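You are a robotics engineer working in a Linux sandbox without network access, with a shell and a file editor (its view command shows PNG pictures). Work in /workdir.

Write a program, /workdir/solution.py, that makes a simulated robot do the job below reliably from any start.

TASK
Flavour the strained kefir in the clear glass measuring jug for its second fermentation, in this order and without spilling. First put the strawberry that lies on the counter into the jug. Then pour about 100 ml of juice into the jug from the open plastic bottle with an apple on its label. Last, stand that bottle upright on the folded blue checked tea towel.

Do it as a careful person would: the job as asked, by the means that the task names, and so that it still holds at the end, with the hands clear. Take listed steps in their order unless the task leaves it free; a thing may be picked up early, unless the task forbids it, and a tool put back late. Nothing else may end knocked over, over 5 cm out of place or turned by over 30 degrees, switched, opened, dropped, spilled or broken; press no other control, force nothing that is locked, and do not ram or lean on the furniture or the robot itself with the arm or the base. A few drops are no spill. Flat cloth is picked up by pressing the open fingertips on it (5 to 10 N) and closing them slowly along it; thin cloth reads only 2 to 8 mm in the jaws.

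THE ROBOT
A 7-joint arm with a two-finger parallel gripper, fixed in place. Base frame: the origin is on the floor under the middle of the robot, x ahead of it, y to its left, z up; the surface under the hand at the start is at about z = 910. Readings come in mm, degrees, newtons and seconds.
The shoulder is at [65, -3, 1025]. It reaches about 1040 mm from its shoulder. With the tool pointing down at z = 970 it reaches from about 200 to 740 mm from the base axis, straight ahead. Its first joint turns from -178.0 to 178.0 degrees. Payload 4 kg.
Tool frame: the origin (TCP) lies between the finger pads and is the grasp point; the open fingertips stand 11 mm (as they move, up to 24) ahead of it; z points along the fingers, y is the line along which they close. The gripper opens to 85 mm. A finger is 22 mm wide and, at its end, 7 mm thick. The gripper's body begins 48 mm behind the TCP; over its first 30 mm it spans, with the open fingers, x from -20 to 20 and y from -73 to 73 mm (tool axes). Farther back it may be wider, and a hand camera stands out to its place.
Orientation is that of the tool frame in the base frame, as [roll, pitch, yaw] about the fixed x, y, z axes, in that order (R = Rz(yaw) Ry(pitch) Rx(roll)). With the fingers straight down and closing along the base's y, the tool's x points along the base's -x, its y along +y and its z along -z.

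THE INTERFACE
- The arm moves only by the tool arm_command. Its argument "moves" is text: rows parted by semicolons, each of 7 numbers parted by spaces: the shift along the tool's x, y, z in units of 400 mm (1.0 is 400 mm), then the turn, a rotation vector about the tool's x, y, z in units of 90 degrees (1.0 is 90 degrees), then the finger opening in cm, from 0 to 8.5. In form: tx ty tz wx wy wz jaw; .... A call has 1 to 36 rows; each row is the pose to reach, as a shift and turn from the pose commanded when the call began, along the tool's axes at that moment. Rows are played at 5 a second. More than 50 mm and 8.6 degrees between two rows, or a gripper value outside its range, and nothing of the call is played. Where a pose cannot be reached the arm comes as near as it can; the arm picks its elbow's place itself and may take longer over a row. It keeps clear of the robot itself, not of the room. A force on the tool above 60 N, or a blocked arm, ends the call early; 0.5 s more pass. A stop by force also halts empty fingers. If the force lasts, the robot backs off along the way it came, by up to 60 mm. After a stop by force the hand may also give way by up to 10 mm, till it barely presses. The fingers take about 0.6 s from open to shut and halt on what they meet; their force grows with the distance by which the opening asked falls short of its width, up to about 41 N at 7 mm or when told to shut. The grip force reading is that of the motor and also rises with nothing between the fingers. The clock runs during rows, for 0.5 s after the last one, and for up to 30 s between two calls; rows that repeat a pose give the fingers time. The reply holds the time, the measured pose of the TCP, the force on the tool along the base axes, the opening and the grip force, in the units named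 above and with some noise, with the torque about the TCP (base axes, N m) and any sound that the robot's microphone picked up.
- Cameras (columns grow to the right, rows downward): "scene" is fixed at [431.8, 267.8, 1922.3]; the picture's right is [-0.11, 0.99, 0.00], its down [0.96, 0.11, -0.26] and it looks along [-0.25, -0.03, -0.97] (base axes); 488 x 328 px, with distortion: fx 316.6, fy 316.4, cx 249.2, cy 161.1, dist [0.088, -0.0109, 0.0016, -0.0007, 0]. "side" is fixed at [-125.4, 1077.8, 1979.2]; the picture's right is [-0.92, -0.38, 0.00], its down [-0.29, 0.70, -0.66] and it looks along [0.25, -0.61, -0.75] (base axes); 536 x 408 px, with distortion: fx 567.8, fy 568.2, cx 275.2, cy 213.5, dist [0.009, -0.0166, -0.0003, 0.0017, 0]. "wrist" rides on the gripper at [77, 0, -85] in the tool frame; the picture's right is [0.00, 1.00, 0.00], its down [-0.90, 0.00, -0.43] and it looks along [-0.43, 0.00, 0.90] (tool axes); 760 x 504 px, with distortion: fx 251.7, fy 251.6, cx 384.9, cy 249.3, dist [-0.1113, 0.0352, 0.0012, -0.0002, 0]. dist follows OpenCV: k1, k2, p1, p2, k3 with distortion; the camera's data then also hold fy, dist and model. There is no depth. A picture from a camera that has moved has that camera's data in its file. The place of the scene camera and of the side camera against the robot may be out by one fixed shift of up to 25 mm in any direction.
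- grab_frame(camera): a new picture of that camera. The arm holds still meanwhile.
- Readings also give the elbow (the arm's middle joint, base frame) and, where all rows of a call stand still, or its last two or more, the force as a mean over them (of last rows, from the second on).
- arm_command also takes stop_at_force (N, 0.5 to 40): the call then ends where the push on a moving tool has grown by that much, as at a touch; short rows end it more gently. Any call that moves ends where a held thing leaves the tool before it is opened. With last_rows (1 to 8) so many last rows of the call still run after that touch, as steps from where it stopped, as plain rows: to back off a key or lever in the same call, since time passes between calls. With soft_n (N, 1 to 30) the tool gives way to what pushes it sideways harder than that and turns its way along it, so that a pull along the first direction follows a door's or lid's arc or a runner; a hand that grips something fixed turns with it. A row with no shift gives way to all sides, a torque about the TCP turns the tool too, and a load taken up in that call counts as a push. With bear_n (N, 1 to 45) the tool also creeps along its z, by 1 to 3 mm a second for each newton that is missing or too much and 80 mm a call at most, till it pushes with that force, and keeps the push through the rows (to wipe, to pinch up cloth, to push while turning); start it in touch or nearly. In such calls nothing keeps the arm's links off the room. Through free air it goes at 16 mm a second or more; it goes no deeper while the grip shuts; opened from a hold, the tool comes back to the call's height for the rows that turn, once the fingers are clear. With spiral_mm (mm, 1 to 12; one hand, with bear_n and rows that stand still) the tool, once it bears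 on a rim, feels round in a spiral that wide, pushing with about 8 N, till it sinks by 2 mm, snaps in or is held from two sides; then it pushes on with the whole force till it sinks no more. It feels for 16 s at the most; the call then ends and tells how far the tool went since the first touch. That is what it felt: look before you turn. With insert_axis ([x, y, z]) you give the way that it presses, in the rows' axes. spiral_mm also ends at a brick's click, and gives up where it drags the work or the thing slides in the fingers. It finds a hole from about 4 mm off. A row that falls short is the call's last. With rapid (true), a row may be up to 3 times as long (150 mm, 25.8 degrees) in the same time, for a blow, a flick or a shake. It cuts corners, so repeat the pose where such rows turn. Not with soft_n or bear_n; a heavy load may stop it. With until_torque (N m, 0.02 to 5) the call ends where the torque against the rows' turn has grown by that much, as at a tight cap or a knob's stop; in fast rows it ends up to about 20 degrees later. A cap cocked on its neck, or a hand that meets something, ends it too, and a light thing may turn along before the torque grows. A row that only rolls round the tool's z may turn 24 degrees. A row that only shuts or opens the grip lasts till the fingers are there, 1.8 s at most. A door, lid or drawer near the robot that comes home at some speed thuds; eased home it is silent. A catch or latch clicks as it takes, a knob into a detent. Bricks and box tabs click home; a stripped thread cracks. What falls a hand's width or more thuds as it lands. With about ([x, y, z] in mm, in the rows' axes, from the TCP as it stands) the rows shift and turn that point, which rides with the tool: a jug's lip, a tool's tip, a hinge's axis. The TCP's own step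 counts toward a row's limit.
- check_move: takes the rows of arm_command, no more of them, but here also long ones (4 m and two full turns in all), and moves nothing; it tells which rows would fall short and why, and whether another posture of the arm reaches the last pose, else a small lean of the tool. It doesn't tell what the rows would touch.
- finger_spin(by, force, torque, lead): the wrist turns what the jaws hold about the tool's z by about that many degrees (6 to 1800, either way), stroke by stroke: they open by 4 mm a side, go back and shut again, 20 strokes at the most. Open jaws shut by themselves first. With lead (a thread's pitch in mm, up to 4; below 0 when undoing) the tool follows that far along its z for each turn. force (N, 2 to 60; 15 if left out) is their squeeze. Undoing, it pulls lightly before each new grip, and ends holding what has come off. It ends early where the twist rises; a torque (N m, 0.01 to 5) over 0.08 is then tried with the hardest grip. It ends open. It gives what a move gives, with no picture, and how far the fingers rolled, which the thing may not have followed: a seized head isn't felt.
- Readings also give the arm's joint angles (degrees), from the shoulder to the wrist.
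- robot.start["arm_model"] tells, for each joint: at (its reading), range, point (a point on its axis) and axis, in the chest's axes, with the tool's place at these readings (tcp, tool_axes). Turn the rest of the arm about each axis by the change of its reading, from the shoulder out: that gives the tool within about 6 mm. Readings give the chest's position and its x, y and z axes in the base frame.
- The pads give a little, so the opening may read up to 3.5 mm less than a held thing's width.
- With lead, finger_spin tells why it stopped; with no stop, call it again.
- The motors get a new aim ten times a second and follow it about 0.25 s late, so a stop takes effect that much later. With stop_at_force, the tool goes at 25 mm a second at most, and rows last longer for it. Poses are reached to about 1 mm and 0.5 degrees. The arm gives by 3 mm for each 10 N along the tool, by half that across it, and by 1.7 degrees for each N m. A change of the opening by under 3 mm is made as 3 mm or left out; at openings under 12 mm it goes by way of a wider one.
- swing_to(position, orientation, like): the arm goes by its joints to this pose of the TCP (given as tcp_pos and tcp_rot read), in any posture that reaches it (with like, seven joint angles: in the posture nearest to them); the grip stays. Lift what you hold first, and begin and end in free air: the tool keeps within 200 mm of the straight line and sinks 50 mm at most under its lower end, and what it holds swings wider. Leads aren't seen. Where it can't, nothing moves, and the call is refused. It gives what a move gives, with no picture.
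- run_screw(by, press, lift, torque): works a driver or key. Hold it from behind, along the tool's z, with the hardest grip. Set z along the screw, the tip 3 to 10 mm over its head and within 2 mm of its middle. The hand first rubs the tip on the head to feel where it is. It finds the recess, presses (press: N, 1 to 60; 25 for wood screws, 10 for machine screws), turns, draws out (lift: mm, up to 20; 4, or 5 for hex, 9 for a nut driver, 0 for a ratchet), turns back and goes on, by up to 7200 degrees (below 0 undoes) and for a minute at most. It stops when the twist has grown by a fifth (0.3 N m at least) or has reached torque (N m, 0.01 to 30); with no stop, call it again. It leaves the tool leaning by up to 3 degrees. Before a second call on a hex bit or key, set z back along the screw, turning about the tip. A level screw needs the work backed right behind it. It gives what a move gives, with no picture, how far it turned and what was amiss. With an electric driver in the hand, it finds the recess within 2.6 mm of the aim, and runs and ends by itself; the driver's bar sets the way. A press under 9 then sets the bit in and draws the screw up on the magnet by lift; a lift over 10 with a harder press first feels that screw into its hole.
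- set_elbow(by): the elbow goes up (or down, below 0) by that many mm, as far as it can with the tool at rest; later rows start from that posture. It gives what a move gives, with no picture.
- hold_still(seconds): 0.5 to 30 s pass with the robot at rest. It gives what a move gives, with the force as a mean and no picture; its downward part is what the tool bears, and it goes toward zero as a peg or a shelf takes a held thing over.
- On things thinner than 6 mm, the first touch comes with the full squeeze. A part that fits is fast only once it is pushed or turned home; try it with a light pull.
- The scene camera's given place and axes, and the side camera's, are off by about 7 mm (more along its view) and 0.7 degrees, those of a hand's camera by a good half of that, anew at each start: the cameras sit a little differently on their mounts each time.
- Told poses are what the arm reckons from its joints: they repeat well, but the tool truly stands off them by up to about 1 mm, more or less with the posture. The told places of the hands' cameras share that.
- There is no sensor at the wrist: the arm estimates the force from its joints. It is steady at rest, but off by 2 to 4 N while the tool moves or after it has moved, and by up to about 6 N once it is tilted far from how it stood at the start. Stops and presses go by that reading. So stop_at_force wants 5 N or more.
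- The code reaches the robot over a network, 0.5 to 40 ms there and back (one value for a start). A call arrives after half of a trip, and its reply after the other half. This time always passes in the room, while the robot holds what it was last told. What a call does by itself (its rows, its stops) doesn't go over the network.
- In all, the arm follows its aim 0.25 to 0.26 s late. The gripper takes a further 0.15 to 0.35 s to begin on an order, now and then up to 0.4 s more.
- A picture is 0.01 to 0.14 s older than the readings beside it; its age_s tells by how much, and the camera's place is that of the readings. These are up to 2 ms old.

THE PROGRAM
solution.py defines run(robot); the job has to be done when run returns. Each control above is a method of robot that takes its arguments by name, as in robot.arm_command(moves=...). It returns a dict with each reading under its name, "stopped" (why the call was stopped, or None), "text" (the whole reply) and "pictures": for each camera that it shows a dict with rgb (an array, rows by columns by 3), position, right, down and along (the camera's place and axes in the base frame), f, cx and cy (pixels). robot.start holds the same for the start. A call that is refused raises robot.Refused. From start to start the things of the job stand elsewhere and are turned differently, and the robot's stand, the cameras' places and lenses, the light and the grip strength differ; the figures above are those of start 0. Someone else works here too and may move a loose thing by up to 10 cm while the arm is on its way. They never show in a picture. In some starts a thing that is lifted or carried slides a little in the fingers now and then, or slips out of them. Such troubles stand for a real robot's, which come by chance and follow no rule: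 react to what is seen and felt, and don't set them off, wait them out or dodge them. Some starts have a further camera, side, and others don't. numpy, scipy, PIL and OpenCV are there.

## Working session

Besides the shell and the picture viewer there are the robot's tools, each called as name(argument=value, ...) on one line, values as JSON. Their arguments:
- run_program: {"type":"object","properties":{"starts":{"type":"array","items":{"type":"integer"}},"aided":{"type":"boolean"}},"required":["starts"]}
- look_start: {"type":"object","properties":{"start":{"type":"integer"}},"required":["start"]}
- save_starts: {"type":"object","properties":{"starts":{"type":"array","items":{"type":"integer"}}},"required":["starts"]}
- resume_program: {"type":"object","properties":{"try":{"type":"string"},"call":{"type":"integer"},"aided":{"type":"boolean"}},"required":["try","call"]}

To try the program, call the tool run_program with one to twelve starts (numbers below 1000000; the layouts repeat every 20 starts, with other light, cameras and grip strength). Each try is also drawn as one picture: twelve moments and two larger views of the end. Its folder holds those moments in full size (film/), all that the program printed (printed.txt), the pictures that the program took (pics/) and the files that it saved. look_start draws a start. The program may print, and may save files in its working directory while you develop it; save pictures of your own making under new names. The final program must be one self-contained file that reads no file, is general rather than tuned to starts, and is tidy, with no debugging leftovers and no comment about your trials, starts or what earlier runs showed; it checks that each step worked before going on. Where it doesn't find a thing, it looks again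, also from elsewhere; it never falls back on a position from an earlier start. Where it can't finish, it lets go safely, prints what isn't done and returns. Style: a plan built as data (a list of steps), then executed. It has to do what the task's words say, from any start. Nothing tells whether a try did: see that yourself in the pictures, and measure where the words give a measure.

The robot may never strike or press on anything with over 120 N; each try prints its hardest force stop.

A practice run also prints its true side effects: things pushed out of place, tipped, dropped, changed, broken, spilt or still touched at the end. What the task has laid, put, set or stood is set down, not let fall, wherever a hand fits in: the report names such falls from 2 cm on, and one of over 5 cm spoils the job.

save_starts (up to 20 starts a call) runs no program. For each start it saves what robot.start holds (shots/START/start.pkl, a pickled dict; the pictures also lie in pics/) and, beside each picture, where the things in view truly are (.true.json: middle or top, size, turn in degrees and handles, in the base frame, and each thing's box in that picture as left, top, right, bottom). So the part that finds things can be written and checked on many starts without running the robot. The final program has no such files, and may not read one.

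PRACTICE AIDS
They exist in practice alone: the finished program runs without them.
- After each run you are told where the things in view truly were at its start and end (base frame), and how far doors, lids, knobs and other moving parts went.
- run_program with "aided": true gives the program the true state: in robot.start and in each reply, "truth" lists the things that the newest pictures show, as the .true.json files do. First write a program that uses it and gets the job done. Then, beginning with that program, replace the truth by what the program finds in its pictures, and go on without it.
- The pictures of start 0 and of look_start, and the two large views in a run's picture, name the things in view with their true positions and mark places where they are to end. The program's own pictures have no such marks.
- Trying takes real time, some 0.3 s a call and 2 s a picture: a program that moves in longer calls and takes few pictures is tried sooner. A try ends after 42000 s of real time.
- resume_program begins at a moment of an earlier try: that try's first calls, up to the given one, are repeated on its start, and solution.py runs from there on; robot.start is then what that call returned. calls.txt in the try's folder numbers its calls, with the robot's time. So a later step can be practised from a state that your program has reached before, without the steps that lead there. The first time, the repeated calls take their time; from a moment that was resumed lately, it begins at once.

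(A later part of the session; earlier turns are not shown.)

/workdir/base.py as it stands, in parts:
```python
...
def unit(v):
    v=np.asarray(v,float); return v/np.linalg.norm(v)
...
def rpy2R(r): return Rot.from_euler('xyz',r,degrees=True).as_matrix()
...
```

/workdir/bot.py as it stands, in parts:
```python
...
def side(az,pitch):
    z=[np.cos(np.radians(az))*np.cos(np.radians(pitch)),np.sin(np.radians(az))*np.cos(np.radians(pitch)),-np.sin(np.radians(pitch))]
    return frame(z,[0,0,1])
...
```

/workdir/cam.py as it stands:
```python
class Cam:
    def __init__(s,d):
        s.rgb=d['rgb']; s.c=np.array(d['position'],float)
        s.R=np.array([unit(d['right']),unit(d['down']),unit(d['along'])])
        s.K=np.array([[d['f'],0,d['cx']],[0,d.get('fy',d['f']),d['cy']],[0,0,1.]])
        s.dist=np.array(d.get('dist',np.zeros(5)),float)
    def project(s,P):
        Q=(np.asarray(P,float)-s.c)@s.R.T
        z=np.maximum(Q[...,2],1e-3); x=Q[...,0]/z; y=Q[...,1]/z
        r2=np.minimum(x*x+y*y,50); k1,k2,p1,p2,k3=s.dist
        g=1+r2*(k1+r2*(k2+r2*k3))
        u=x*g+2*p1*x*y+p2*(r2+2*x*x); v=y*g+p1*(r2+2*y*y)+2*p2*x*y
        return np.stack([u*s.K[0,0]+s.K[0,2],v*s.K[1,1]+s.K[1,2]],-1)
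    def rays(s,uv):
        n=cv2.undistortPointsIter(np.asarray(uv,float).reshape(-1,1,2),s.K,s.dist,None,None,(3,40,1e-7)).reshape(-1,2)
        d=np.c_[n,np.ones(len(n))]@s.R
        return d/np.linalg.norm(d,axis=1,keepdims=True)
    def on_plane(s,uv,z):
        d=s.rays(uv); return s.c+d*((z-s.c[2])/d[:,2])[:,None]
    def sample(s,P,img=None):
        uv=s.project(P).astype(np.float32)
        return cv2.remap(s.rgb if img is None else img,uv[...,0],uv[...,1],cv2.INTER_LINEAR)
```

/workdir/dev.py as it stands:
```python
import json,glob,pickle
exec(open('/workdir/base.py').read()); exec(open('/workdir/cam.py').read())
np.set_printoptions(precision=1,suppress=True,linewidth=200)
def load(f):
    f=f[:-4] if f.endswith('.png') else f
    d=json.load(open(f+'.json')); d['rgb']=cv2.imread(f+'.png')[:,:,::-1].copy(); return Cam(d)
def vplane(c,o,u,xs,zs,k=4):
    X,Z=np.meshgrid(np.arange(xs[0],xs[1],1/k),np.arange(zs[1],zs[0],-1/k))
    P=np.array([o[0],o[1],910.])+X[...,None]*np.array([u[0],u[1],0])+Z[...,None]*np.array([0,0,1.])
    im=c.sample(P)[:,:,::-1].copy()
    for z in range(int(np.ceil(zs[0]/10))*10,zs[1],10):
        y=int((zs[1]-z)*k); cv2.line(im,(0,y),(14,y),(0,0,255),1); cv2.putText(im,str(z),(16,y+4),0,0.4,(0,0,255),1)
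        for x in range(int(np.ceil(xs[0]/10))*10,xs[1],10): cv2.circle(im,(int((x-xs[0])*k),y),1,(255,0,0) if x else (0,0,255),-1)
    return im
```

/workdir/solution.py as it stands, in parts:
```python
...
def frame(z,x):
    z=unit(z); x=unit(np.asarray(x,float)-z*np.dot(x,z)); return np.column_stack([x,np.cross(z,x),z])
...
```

run_program(starts=[7], aided=true)

```text
start 7: the program ran to its end; ended at 45 s after 40 calls; force stops 0; side effects: none; picture: runs/007_start7/film.png
truly, at the start (base frame, mm): strawberry middle [466.0, 84.0, 925.0], turned 24.0 degrees; glass measuring jug middle [431.0, 422.0, 958.0], turned 56.0 degrees; apple juice bottle middle [590.0, 1.0, 1026.0], turned -55.0 degrees; folded tea towel middle [113.0, 515.0, 918.0], turned -131.0 degrees
truly, at the end (base frame, mm): strawberry middle [540.0, 269.0, 920.0], turned -171.0 degrees; glass measuring jug middle [431.0, 422.0, 958.0], turned 56.0 degrees; apple juice bottle middle [590.0, 1.0, 1026.0], turned -55.0 degrees; folded tea towel middle [113.0, 515.0, 918.0], turned -131.0 degrees; cotton string middle [684.0, 437.0, 911.0]; muslin jar cover middle [757.0, 276.0, 910.0], its own corners [[646.0, 252.0, 910.0], [780.0, 165.0, 910.0], [867.0, 299.0, 910.0], [733.0, 386.0, 910.0]], 100% lying open; white plastic strainer middle [531.0, 663.0, 919.0], turned -45.0 degrees
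truly, parts that move: right middle cupboard door turns from 0 (shut) to 108 (open) degrees: 0 at the start, 0 to 0 on the way, 0 at the end
rip_force: 4.1; q: [22.4, 21.5, 14.6, 102.5, -6.1, 57.0, -161.2] | stopped None
26 move | clock: 36.7; pos: [465.6, 84.6, 1100.4]; rot: [-179.9, -0.2, -155.7]; F: [-0.8, -0.5, -0.5]; moment: [0.23, -0.19, 0.03]; w: 31.7; grip_force: 4.2; q: [23.8, 13.9, 16.2, 80.7, -3.7, 86.0, -163.5] | stopped None
28 move | clock: 39.4; pos: [441.1, 267.2, 1099.8]; rot: [179.8, 0.0, 171.5]; F: [-1.4, -2.0, 0.6]; moment: [0.37, -0.43, -0.04]; w: 31.7; grip_force: 4.5; q: [74.3, 53.8, 111.6, 72.3, -58.1, 117.6, -175.5]; out of reach, approached as far as the arm can: row 6 (row 6: joint 6, 7 at its end (1 is at the shoulder); short by 34.0 mm and 6.0 degrees) | stopped None
30 move | clock: 40.1; pos: [440.2, 267.9, 1096.5]; rot: [179.7, 0.0, 171.4]; F: [-0.2, -2.5, 1.8]; moment: [0.33, -0.23, 0.05]; w: 31.7; grip_force: 4.6; q: [74.7, 54.0, 111.5, 72.9, -58.1, 117.2, -175.4]; out of reach, approached as far as the arm can: row 1 (row 1: joint 6, 7 at its end (1 is at the shoulder); short by 22.0 mm and 3.0 degrees) | stopped None
32 move | clock: 40.8; pos: [439.2, 270.6, 1092.6]; rot: [179.9, 0.5, 170.9]; F: [-0.1, -2.1, 2.2]; moment: [0.27, -0.16, 0.04]; w: 31.7; grip_force: 4.2; q: [75.2, 55.2, 113.0, 73.8, -59.0, 117.4, -175.3]; out of reach, approached as far as the arm can: row 1 (row 1: joint 6, 7 at its end (1 is at the shoulder); short by 5.0 mm and 1.0 degrees) | stopped None
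35 move | clock: 41.6; pos: [439.7, 269.5, 1095.2]; rot: [179.9, 0.5, 170.9]; F: [-0.5, -0.8, 0.1]; moment: [0.04, -0.17, 0.06]; w: 31.7; grip_force: 4.5; q: [74.9, 55.0, 112.9, 73.4, -58.9, 117.6, -175.4] | stopped None
36 move | clock: 42.5; pos: [439.4, 269.3, 1095.2]; rot: [179.8, 0.5, 170.9]; F: [-0.7, -0.8, 0.5]; mean force: [-0.84, -0.77, 0.42]; moment: [0.02, -0.17, 0.06]; w: 41.2; grip_force: 0.0; q: [75.0, 54.9, 112.9, 73.4, -58.8, 117.5, -175.4]; heard: thud | stopped None
37 hold | clock: 44.0; pos: [439.4, 269.4, 1095.1]; rot: [179.9, 0.5, 170.9]; F: [-0.8, -0.6, 0.5]; mean force: [-0.85, -0.75, 0.5]; moment: [-0.01, -0.2, 0.06]; w: 41.2; grip_force: 0.0; q: [75.0, 54.9, 112.9, 73.4, -58.8, 117.5, -175.4] | stopped None
38 move | clock: 44.7; pos: [439.4, 269.4, 1095.2]; rot: [179.9, 0.5, 170.9]; F: [-0.7, -0.7, 0.6]; moment: [0.01, -0.18, 0.05]; w: 41.2; grip_force: 0.0; q: [75.0, 54.9, 112.9, 73.4, -58.8, 117.5, -175.4]; out of reach, approached as far as the arm can: row 1 (row 1: joint 6, 7 at its end (1 is at the shoulder); short by 20.0 mm and 4.0 degrees) | stopped None
```

```bash
cd /workdir; R=runs/007_start7; grep -E 'jaw|hold|POSE' $R/printed.txt | sed -E 's/; pos.*; w:/ w:/; s/; q:.*//' ; ls $R/pics/*.png | xargs -n1 basename | tr '\n' ' '; python3 - <<'E'
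from dev import *
import re
R='runs/007_start7/'
poses=[[eval(x) for x in re.findall(r'\[[^]]*\]',l)] for l in open(R+'printed.txt') if l.startswith('POSE')]
fs=sorted(glob.glob(R+'pics/*side.png'))[1:5]
ims=[]
for f,(p,r),ax in zip(fs,[poses[0],poses[1],poses[1],poses[1]],[0,1,1,1]):
    c=load(f); Rt=rpy2R(r); k=2
    X,Z=np.meshgrid(np.arange(-120,120,1/k),np.arange(-280,40,1/k))
    im=c.sample(np.array(p)+X[...,None]*Rt[:,ax]+Z[...,None]*Rt[:,2])[:,:,::-1]
    im=(255*(im/255.)**0.6).astype(np.uint8).copy()
    for z in range(-280,40,20):
        cv2.putText(im,str(z),(0,(z+280)*k+4),0,0.4,(0,0,255),1)
        for x in range(-120,120,20): cv2.circle(im,((x+120)*k,(z+280)*k),1,(0,255,0) if x else (0,0,255),-1)
    ims.append(im)
cv2.imwrite('tmp/a.png',np.hstack(ims))
E
```

```text
POSE [397.2, -31.7, 1157.3] [149.8, 0.1, -1.6]
POSE [397.7, -32.2, 1156.8] [179.7, -30.3, -91.7]
17 jaw 42 | clock: 27.2 w: 42.2; grip_force: 0.1
18 hold | clock: 28.2 w: 42.2; grip_force: 0.0
19 jaw 38 | clock: 29.3 w: 38.3; grip_force: 0.0
20 hold | clock: 30.3 w: 38.3; grip_force: 0.0
21 jaw 35 | clock: 31.5 w: 35.3; grip_force: 0.1
22 hold | clock: 32.5 w: 35.3; grip_force: 0.0
23 jaw 32 | clock: 33.8 w: 31.7; grip_force: 4.6
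24 hold | clock: 34.8 w: 31.7; grip_force: 4.1
37 hold | clock: 44.0 w: 41.2; grip_force: 0.0
000_scene.png 000_side.png 000_wrist.png 003_side.png 006_side.png 008_side.png 010_side.png 015_wrist.png 017_wrist.png 019_wrist.png 030_wrist.png 032_wrist.png 035_wrist.png 037_wrist.png 039_wrist.png 040_side.png 046_wrist.png 047_side.png 
```

View /workdir/tmp/a.png

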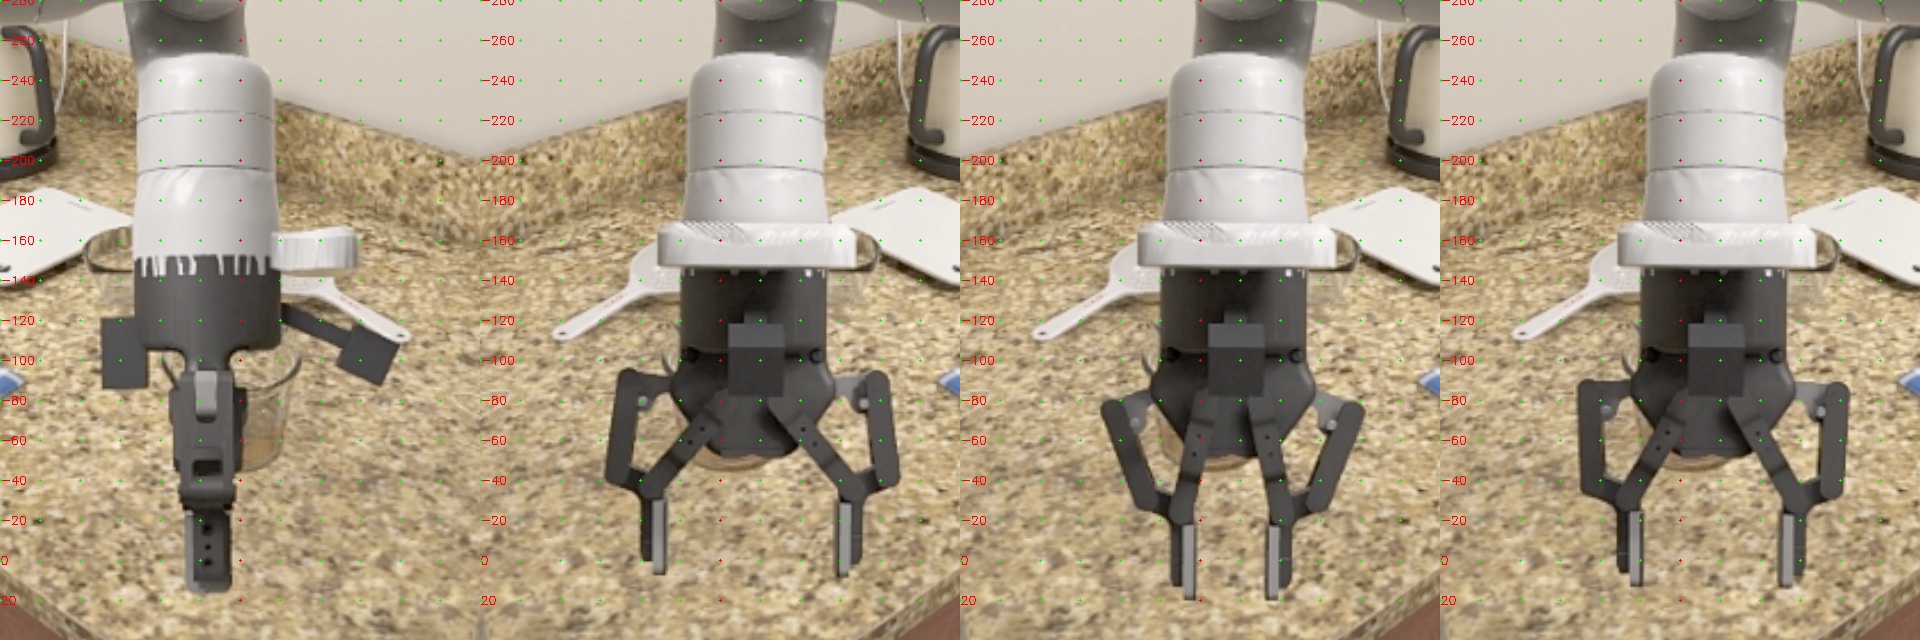

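```bash
cd /workdir
cat >> dev.py <<'E'
def hplane(c,o,z,half,k=3,yaw=0,grid=True):
    a=np.radians(yaw); u=np.array([np.cos(a),np.sin(a),0]); v=np.array([np.sin(a),-np.cos(a),0])
    X,Y=np.meshgrid(np.arange(-half,half,1/k),np.arange(-half,half,1/k))
    im=c.sample(np.array([o[0],o[1],z])+X[...,None]*u+Y[...,None]*v)[:,:,::-1].copy()
    if grid:
        for x in range(-half//10*10,half,10):
            for y in range(-half//10*10,half,10):
                if x==0 or y==0: cv2.circle(im,(int((x+half)*k),int((y+half)*k)),2 if (x+y)%50==0 else 1,(255,0,0),-1)
    return im
E
python3 - <<'E'
from dev import *
ju=np.array([412,259])-16*np.array([np.cos(np.radians(77)),np.sin(np.radians(77))])
c=load('runs/002_start1/pics/006_wrist'); print(c.c,ju)
a=hplane(c,ju,1004,120,2.5,77); b=hplane(c,ju,945,120,2.5,77)
c=load('runs/003_start9/pics/015_wrist'); j=np.array([530.5,318]); d=unit(j-c.c[:2]); print(c.c)
v=vplane(c,j,[d[1],-d[0]],(-100,100),(-40,160),3)
s=[cv2.resize(cv2.imread('runs/007_start7/pics/%s_wrist.png'%n),(600,398)) for n in ('015','019','032')]
cv2.imwrite('tmp/a.png',np.vstack([np.hstack([a,b,v]),np.hstack(s)]))
E
```

```text
[ 353.6  258.5 1115.4] [408.4 243.4]
[ 517.6   42.5 1052.5]
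```

View /workdir/tmp/a.png

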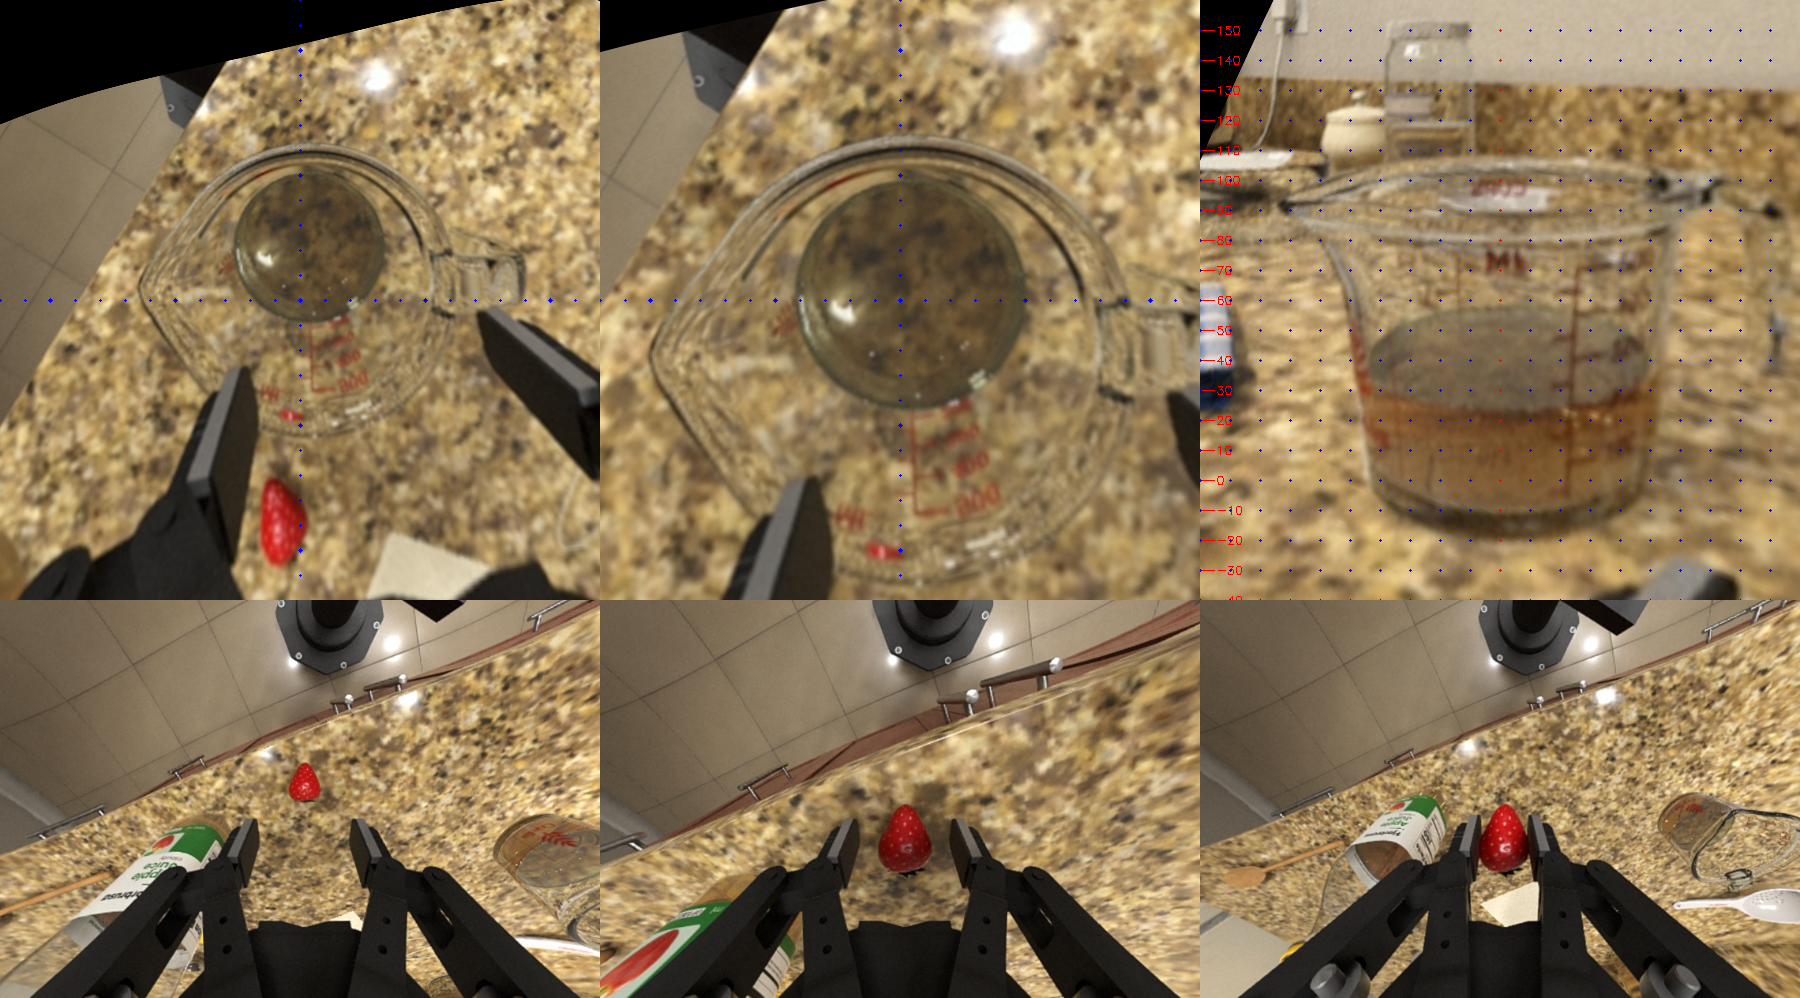

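```bash
cd /workdir
mkdir -p src dev; mv dev.py devlib.py
cat > src/10_head.py <<'E'
"""Flavour the kefir: strawberry into the jug, 100 ml of juice after it, bottle onto the tea towel.

Lengths are in mm, angles in degrees, forces in N and volumes in ml. Places are in the base frame.
"""
import itertools
from collections import namedtuple

import cv2
import numpy as np
from scipy.optimize import least_squares, minimize
from scipy.spatial.transform import Rotation

UP = np.array([0.0, 0.0, 1.0])
NOMINAL_COUNTER = 910.0
JUICE_WANTED = 100.0

BERRY_MIDDLE = 15.0
JUG_HEIGHT, JUG_RADIUS = 96.0, 60.0
KEFIR_HEIGHT, KEFIR_RADIUS = 39.0, 46.0
BOTTLE_HEIGHT, BOTTLE_HALF, BOTTLE_CORNER, MOUTH_RADIUS = 233.0, 37.0, 18.0, 14.0
LABEL_FOOT, LABEL_TOP = 20.0, 135.0
RING_HEIGHT, RING_RADIUS = 217.0, 20.0
TOWEL_HEIGHT, TOWEL_SIDE = 17.0, 160.0

# Outlines for keeping clear: upright cylinders, each as (radius, height).
JUG_OUTLINE = ((92.0, JUG_HEIGHT), (112.0, 85.0))
BOTTLE_OUTLINE = ((45.0, 160.0), (34.0, 190.0), (23.0, BOTTLE_HEIGHT))

GRIP_HEIGHT, GRIP_PITCH = 122.0, 10.0
OPEN = 85.0


class Setback(Exception):
    """A step did not work, and may be tried again."""


class DeadEnd(Exception):
    """The job cannot go on."""


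# ---------------------------------------------------------------- geometry

def unit(v):
    v = np.asarray(v, float)
    return v / np.linalg.norm(v, axis=-1, keepdims=True)


def heading(angle):
    return np.array([np.cos(np.radians(angle)), np.sin(np.radians(angle)), 0.0])


def bearing(v):
    return float(np.degrees(np.arctan2(v[1], v[0])))


def wrap(angle):
    return (angle + 180.0) % 360.0 - 180.0


def apart(a, b):
    """The level distance between two places."""
    return float(np.hypot(a[0] - b[0], a[1] - b[1]))


def pose(position=(0, 0, 0), rotation=None):
    matrix = np.eye(4)
    matrix[:3, 3] = position
    if rotation is not None:
        matrix[:3, :3] = rotation
    return matrix


def turn(axis, angle):
    """A pose that turns about the x, y or z axis."""
    return pose(rotation=cv2.Rodrigues(np.eye(3)["xyz".index(axis)] * np.radians(angle))[0])


def shifted(start, by):
    return pose(by) @ start


def carry(frame, points):
    return np.asarray(points, float) @ frame[:3, :3].T + frame[:3, 3]


def aimed(position, azimuth, dip):
    """The tool pointing along an azimuth and dipped below the horizon, its camera on the upper side."""
    level = pose(rotation=[[0, 0, 1], [0, -1, 0], [1, 0, 0]])
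    return pose(position) @ turn("z", azimuth) @ turn("y", dip) @ level


def between(start, end, step=40.0, angle=7.0):
    """Poses along the straight way from one pose to another, without the first."""
    spin = cv2.Rodrigues(start[:3, :3].T @ end[:3, :3])[0].ravel()
    way = end[:3, 3] - start[:3, 3]
    count = int(max(1, np.ceil(np.linalg.norm(way) / step), np.ceil(np.degrees(np.linalg.norm(spin)) / angle)))
    return [pose(start[:3, 3] + way * share, start[:3, :3] @ cv2.Rodrigues(spin * share)[0])
            for share in np.arange(1, count + 1) / count]


def through(start, waypoints, step=40.0, angle=7.0):
    ends = [start, *waypoints]
    return [p for a, b in zip(ends, ends[1:]) for p in between(a, b, step, angle)]


def rounded_square(half, corner, count=48):
    """Points round a square with rounded corners, and the outward normals there."""
    side, arc = 2 * (half - corner), np.pi * corner / 2
    quarter, along = np.divmod((np.arange(count) + 0.5) / count * 4 * (side + arc), side + arc)
    bend = np.maximum(along - side, 0) / corner
    normal = np.exp(1j * bend)
    point = (half - corner) * (1 - 1j) + 1j * np.minimum(along, side) + corner * normal
    point, normal = point * 1j ** quarter, normal * 1j ** quarter
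    return (np.column_stack([point.real, point.imag, np.zeros(count)]),
            np.column_stack([normal.real, normal.imag, np.zeros(count)]))


def circle(radius, count=48):
    return radius * np.array([heading(a) for a in np.arange(count) * 360 / count])


def hand_balls(jaw):
    """The hand as balls (x, y, z, radius) in the tool frame."""
    tip = np.interp(jaw, [0, 35, 68, 85], [24, 20, 15, 11])
    knuckle = np.interp(jaw, [0, 35, 85], [35, 50, 73])
    balls = [(0, 0, -70, 24), (-42, 0, -104, 24), (80, 0, -103, 22)]
    balls += [(0, 0, z, 41) for z in range(-130, -290, -30)]
    for s in (-1, 1):
        balls += [(x, s * (jaw / 2 + 5), z, 8) for x in (-5, 5) for z in np.linspace(tip - 8, -24, 4)]
        balls += [(x, s * (knuckle - 10), tip - 52, 13) for x in (-8, 8)]
        balls += [(x, s * 55, z, 14) for x in (-8, 8) for z in (tip - 75, tip - 97)]
        balls += [(0, s * (jaw / 4 + 12), -48, 20), (0, s * 26, -82, 22), (58, s * 26, -156, 26)]
    return np.array(balls, float)


def bottle_balls():
    """The bottle's skin as small balls in its own frame: origin under its middle, z up."""
    skin = [rounded_square(half, min(half, BOTTLE_CORNER), 16)[0] + z * UP
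            for z in np.linspace(0, BOTTLE_HEIGHT, 20)
            for half in [np.interp(z, [150, 205], [BOTTLE_HALF, RING_RADIUS])]]
    points = np.vstack(skin)
    return np.column_stack([points, np.ones(len(points))])


def moved_balls(frame, balls):
    return np.column_stack([carry(frame, balls[:, :3]), balls[:, 3]])


def gap_to(balls, cylinders):
    """The least gap between balls and upright cylinders (x, y, radius, top)."""
    least = np.inf
    for x, y, radius, top in cylinders:
        out, over = np.hypot(balls[:, 0] - x, balls[:, 1] - y) - radius, balls[:, 2] - top
        gap = np.hypot(np.maximum(out, 0), np.maximum(over, 0)) + np.minimum(np.maximum(out, over), 0)
        least = min(least, (gap - balls[:, 3]).min())
    return least


E
cat > src/20_arm.py <<'E'
# ---------------------------------------------------------------- the arm

class Kinematics:
    """The arm's joints, from the model that the robot gives at the start."""

    def __init__(self, start):
        model = start["arm_model"]
        chest = pose(start["chest position"], np.transpose(start["chest axes"]))
        self.rest = np.array(model["at"], float)
        self.low, self.high = np.array(model["range"], float).T
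        self.points = carry(chest, model["point"])
        self.axes = unit(np.array(model["axis"]) @ chest[:3, :3].T)
        self.tool = chest @ pose(model["tcp"], Rotation.from_matrix(np.transpose(model["tool_axes"])).as_matrix())
        self.base = self.points[0] * [1, 1, 0]

    def forward(self, joints):
        """The tool's pose, and each joint's place and axis."""
        rotation, shift, points, axes = np.eye(3), np.zeros(3), [], []
        for point, axis, angle in zip(self.points, self.axes, np.radians(joints - self.rest)):
            points.append(rotation @ point + shift)
            axes.append(rotation @ axis)
            rotation = rotation @ cv2.Rodrigues(axis * angle)[0]
            shift = points[-1] - rotation @ point
        return pose(shift, rotation) @ self.tool, np.array(points), np.array(axes)

    def inverse(self, goal, joints):
        """Joint angles near the given ones that reach a pose, whatever their limits, or None."""
        joints, ease = np.array(joints, float), np.array([1, 1, 0.3, 1, 1, 1, 1])
        for _ in range(30):
            tool, points, axes = self.forward(joints)
            spin = cv2.Rodrigues(goal[:3, :3] @ tool[:3, :3].T)[0].ravel()
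            error = np.concatenate([goal[:3, 3] - tool[:3, 3], 300 * spin])
            size = np.linalg.norm(error)
            if size < 0.5:
                return joints
            jacobian = np.vstack([np.cross(axes, tool[:3, 3] - points).T, 300 * axes.T]) * ease
            change = jacobian.T @ np.linalg.solve(jacobian @ jacobian.T + 100 * np.eye(6), error * min(1, 200 / size))
            joints += np.degrees(change * ease)
        return None

    def margin(self, joints):
        """How far the joints stay from their limits, and the elbow from being straight."""
        joints = np.atleast_2d(joints)
        return float(min((joints - self.low).min(), (self.high - joints).min(), (joints[:, 3].min() - 12) / 2))

    def posture(self, goal, wrist_up=False):
        """Joint angles for a pose with the elbow up and the wrist bent down or up, or None."""
        wrist = goal[:3, 3] - 310 * goal[:3, 2] - self.base
        seed = np.array([bearing(wrist), 25, 0, 100 if wrist_up else 75, 0, 0, 0], float)
        forearm = self.forward(seed)[0]
        first, bend, last = Rotation.from_matrix(forearm[:3, :3].T @ goal[:3, :3]).as_euler("ZYZ", degrees=True)
        seed[4:] = (180 - first, bend, 180 - last)
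        joints = self.inverse(goal, seed)
        if joints is None:
            return None
        if (joints[5] < 0) != wrist_up:
            joints[4:] = (joints[4] + 180, -joints[5], joints[6] + 180)
        return self.inverse(goal, wrap(joints))

    def follow(self, poses, joints):
        """The joint angles along a row of poses, or None where one is out of reach."""
        track = []
        for goal in poses:
            joints = self.inverse(goal, joints)
            if joints is None or self.margin(joints) < 0:
                return None
            track.append(joints)
        return np.array(track)

    def balls(self, joints, in_hand):
        """The arm from the elbow on, with the balls that ride on the tool."""
        tool, points, _ = self.forward(joints)
        forearm = np.linspace(points[3], points[5], 7)
        return np.vstack([np.column_stack([forearm, np.full(7, 54.0)]), moved_balls(tool, in_hand)])


class Arm:
    """Moves the robot and keeps its newest readings."""

    def __init__(self, robot):
        self.robot = robot
        self.model = Kinematics(robot.start)
        self.reading = robot.start
        self.aim = self.measured()
        self.jaw = OPEN

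    def measured(self):
        rotation = Rotation.from_euler("xyz", self.reading["tcp_rot"], degrees=True)
        return pose(self.reading["tcp_pos"], rotation.as_matrix())

    @property
    def joints(self):
        return np.array(self.reading["joint angles"], float)

    def rows(self, poses, jaws):
        lines = []
        for goal, jaw in zip(poses, jaws):
            step = np.linalg.inv(self.aim) @ goal
            spin = Rotation.from_matrix(step[:3, :3]).as_rotvec(degrees=True)
            lines.append(" ".join(f"{v:.5f}" for v in (*step[:3, 3] / 400, *spin / 90, jaw / 10)))
        return "; ".join(lines)

    def play(self, poses, **options):
        """Goes through the poses. Returns whether the last one was reached."""
        for first in range(0, len(poses), 36):
            part = poses[first:first + 36]
            self.reading = self.robot.arm_command(moves=self.rows(part, [self.jaw] * len(part)), **options)
            if self.reading["stopped"] or "out of reach" in self.reading["text"]:
                self.aim = self.measured()
                return False
            self.aim = part[-1]
        return True

    def move(self, *waypoints, step=40.0, angle=7.0, **options):
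        """Goes straight from waypoint to waypoint. Returns whether the last one was reached."""
        return self.play(through(self.aim, waypoints, step, angle), **options)

    def must_move(self, *waypoints, **options):
        if not self.move(*waypoints, **options):
            raise Setback(f"the arm did not get through ({self.reading['stopped'] or 'out of reach'})")

    def set_jaw(self, *openings):
        self.reading = self.robot.arm_command(moves=self.rows([self.aim] * len(openings), openings))
        self.jaw = openings[-1]

    def wait(self, seconds):
        self.reading = self.robot.hold_still(seconds=seconds)

    def swing(self, joints):
        """Goes to the joint angles in stretches so short that the way is the straight one in joint space."""
        start = self.joints
        count = int(np.ceil(np.abs(joints - start).max() / 50))
        for like in np.linspace(start, joints, count + 1)[1:]:
            goal = self.model.forward(like)[0]
            angles = Rotation.from_matrix(goal[:3, :3]).as_euler("xyz", degrees=True)
            self.reading = self.robot.swing_to(position=goal[:3, 3].tolist(), orientation=angles.tolist(),
                                               like=like.tolist())
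            if self.reading["stopped"]:
                self.aim = self.measured()
                raise Setback(f"the arm was stopped ({self.reading['stopped']})")
            self.aim = goal

    def gap(self, track, in_hand, cylinders):
        """The least gap to the cylinders along a row of joint angles."""
        return min(gap_to(self.model.balls(joints, in_hand), cylinders) for joints in track)

    def routes(self, goal, cylinders, wanted=35.0):
        """Ways in joint space to the goal that keep clear: direct, or leaning back from the shoulder."""
        start, in_hand = self.joints, hand_balls(self.jaw)
        wanted = min(wanted, self.gap([start, goal], in_hand, cylinders) - 6)
        lean = np.eye(7)[1]
        for first, last in sorted(itertools.product((0, 12, 25, 40), repeat=2), key=sum):
            stops = [start, start - first * lean, goal - last * lean, goal]
            track = [joints for a, b in zip(stops, stops[1:])
                     for joints in np.linspace(a, b, 2 + int(np.abs(a - b).max() / 3))]
            if self.gap(track, in_hand, cylinders) >= wanted:
                yield [b for a, b in zip(stops, stops[1:]) if np.abs(a - b).max() > 0.2]

    def travel(self, goal, cylinders):
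        """Takes the hand through free air to the goal's joint angles."""
        for _ in range(3):
            for route in self.routes(goal, cylinders):
                before = self.joints
                try:
                    for joints in route:
                        self.swing(joints)
                    return
                except self.robot.Refused:
                    if np.abs(self.joints - before).max() > 1:
                        break
        raise Setback("no free way for the arm")


E
cat > t_kin.py <<'E'
import pickle,time
exec(open('src/10_head.py').read()+open('src/20_arm.py').read())
np.set_printoptions(precision=1,suppress=True,linewidth=200)
k=Kinematics(pickle.load(open('shots/0/start.pkl','rb')))
rng=np.random.default_rng(0)
q=np.array([20,25,0,75,0,0,0.]); F=k.forward(q)[0]
for w in ([30,50,10],[-70,40,100]):
    q2=q.copy(); q2[4:]=w
    print(w,Rotation.from_matrix(F[:3,:3].T@k.forward(q2)[0][:3,:3]).as_euler("ZYZ",degrees=True))
t=time.time();bad=0
for i in range(200):
    up=i%2==0
    q=np.array([rng.uniform(-60,90),rng.uniform(0,55),0,rng.uniform(30,130),rng.uniform(-100,100),rng.uniform(30,110)*(-1 if up else 1),rng.uniform(-160,160)])
    r=k.posture(k.forward(q)[0],up)
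    if r is None or abs(r-q).max()>15: bad+=1; print(q,r)
print(bad,(time.time()-t)/200)
print(aimed([0,0,0],0,90), rounded_square(37,18,12))
E
python3 t_kin.py | tail -50
```

```text
[30, 50, 10] [150.  50. 170.]
[-70, 40, 100] [-110.   40.   80.]
0 0.001783134937286377
[[ 1.  0.  0.  0.]
 [ 0. -1.  0.  0.]
 [ 0.  0. -1.  0.]
 [ 0.  0.  0.  1.]] (array([[ 37. ,  -8. ,   0. ],
       [ 37. ,  14.1,   0. ],
       [ 29.4,  33.7,   0. ],
       [  8. ,  37. ,   0. ],
       [-14.1,  37. ,   0. ],
       [-33.7,  29.4,   0. ],
       [-37. ,   8. ,   0. ],
       [-37. , -14.1,   0. ],
       [-29.4, -33.7,   0. ],
       [ -8. , -37. ,   0. ],
       [ 14.1, -37. ,   0. ],
       [ 33.7, -29.4,   0. ]]), array([[ 1. ,  0. ,  0. ],
       [ 1. ,  0. ,  0. ],
       [ 0.6,  0.8,  0. ],
       [ 0. ,  1. ,  0. ],
       [ 0. ,  1. ,  0. ],
       [-0.8,  0.6,  0. ],
       [-1. ,  0. ,  0. ],
       [-1. ,  0. ,  0. ],
       [-0.6, -0.8,  0. ],
       [ 0. , -1. ,  0. ],
       [ 0. , -1. ,  0. ],
       [ 0.8, -0.6,  0. ]]))
```

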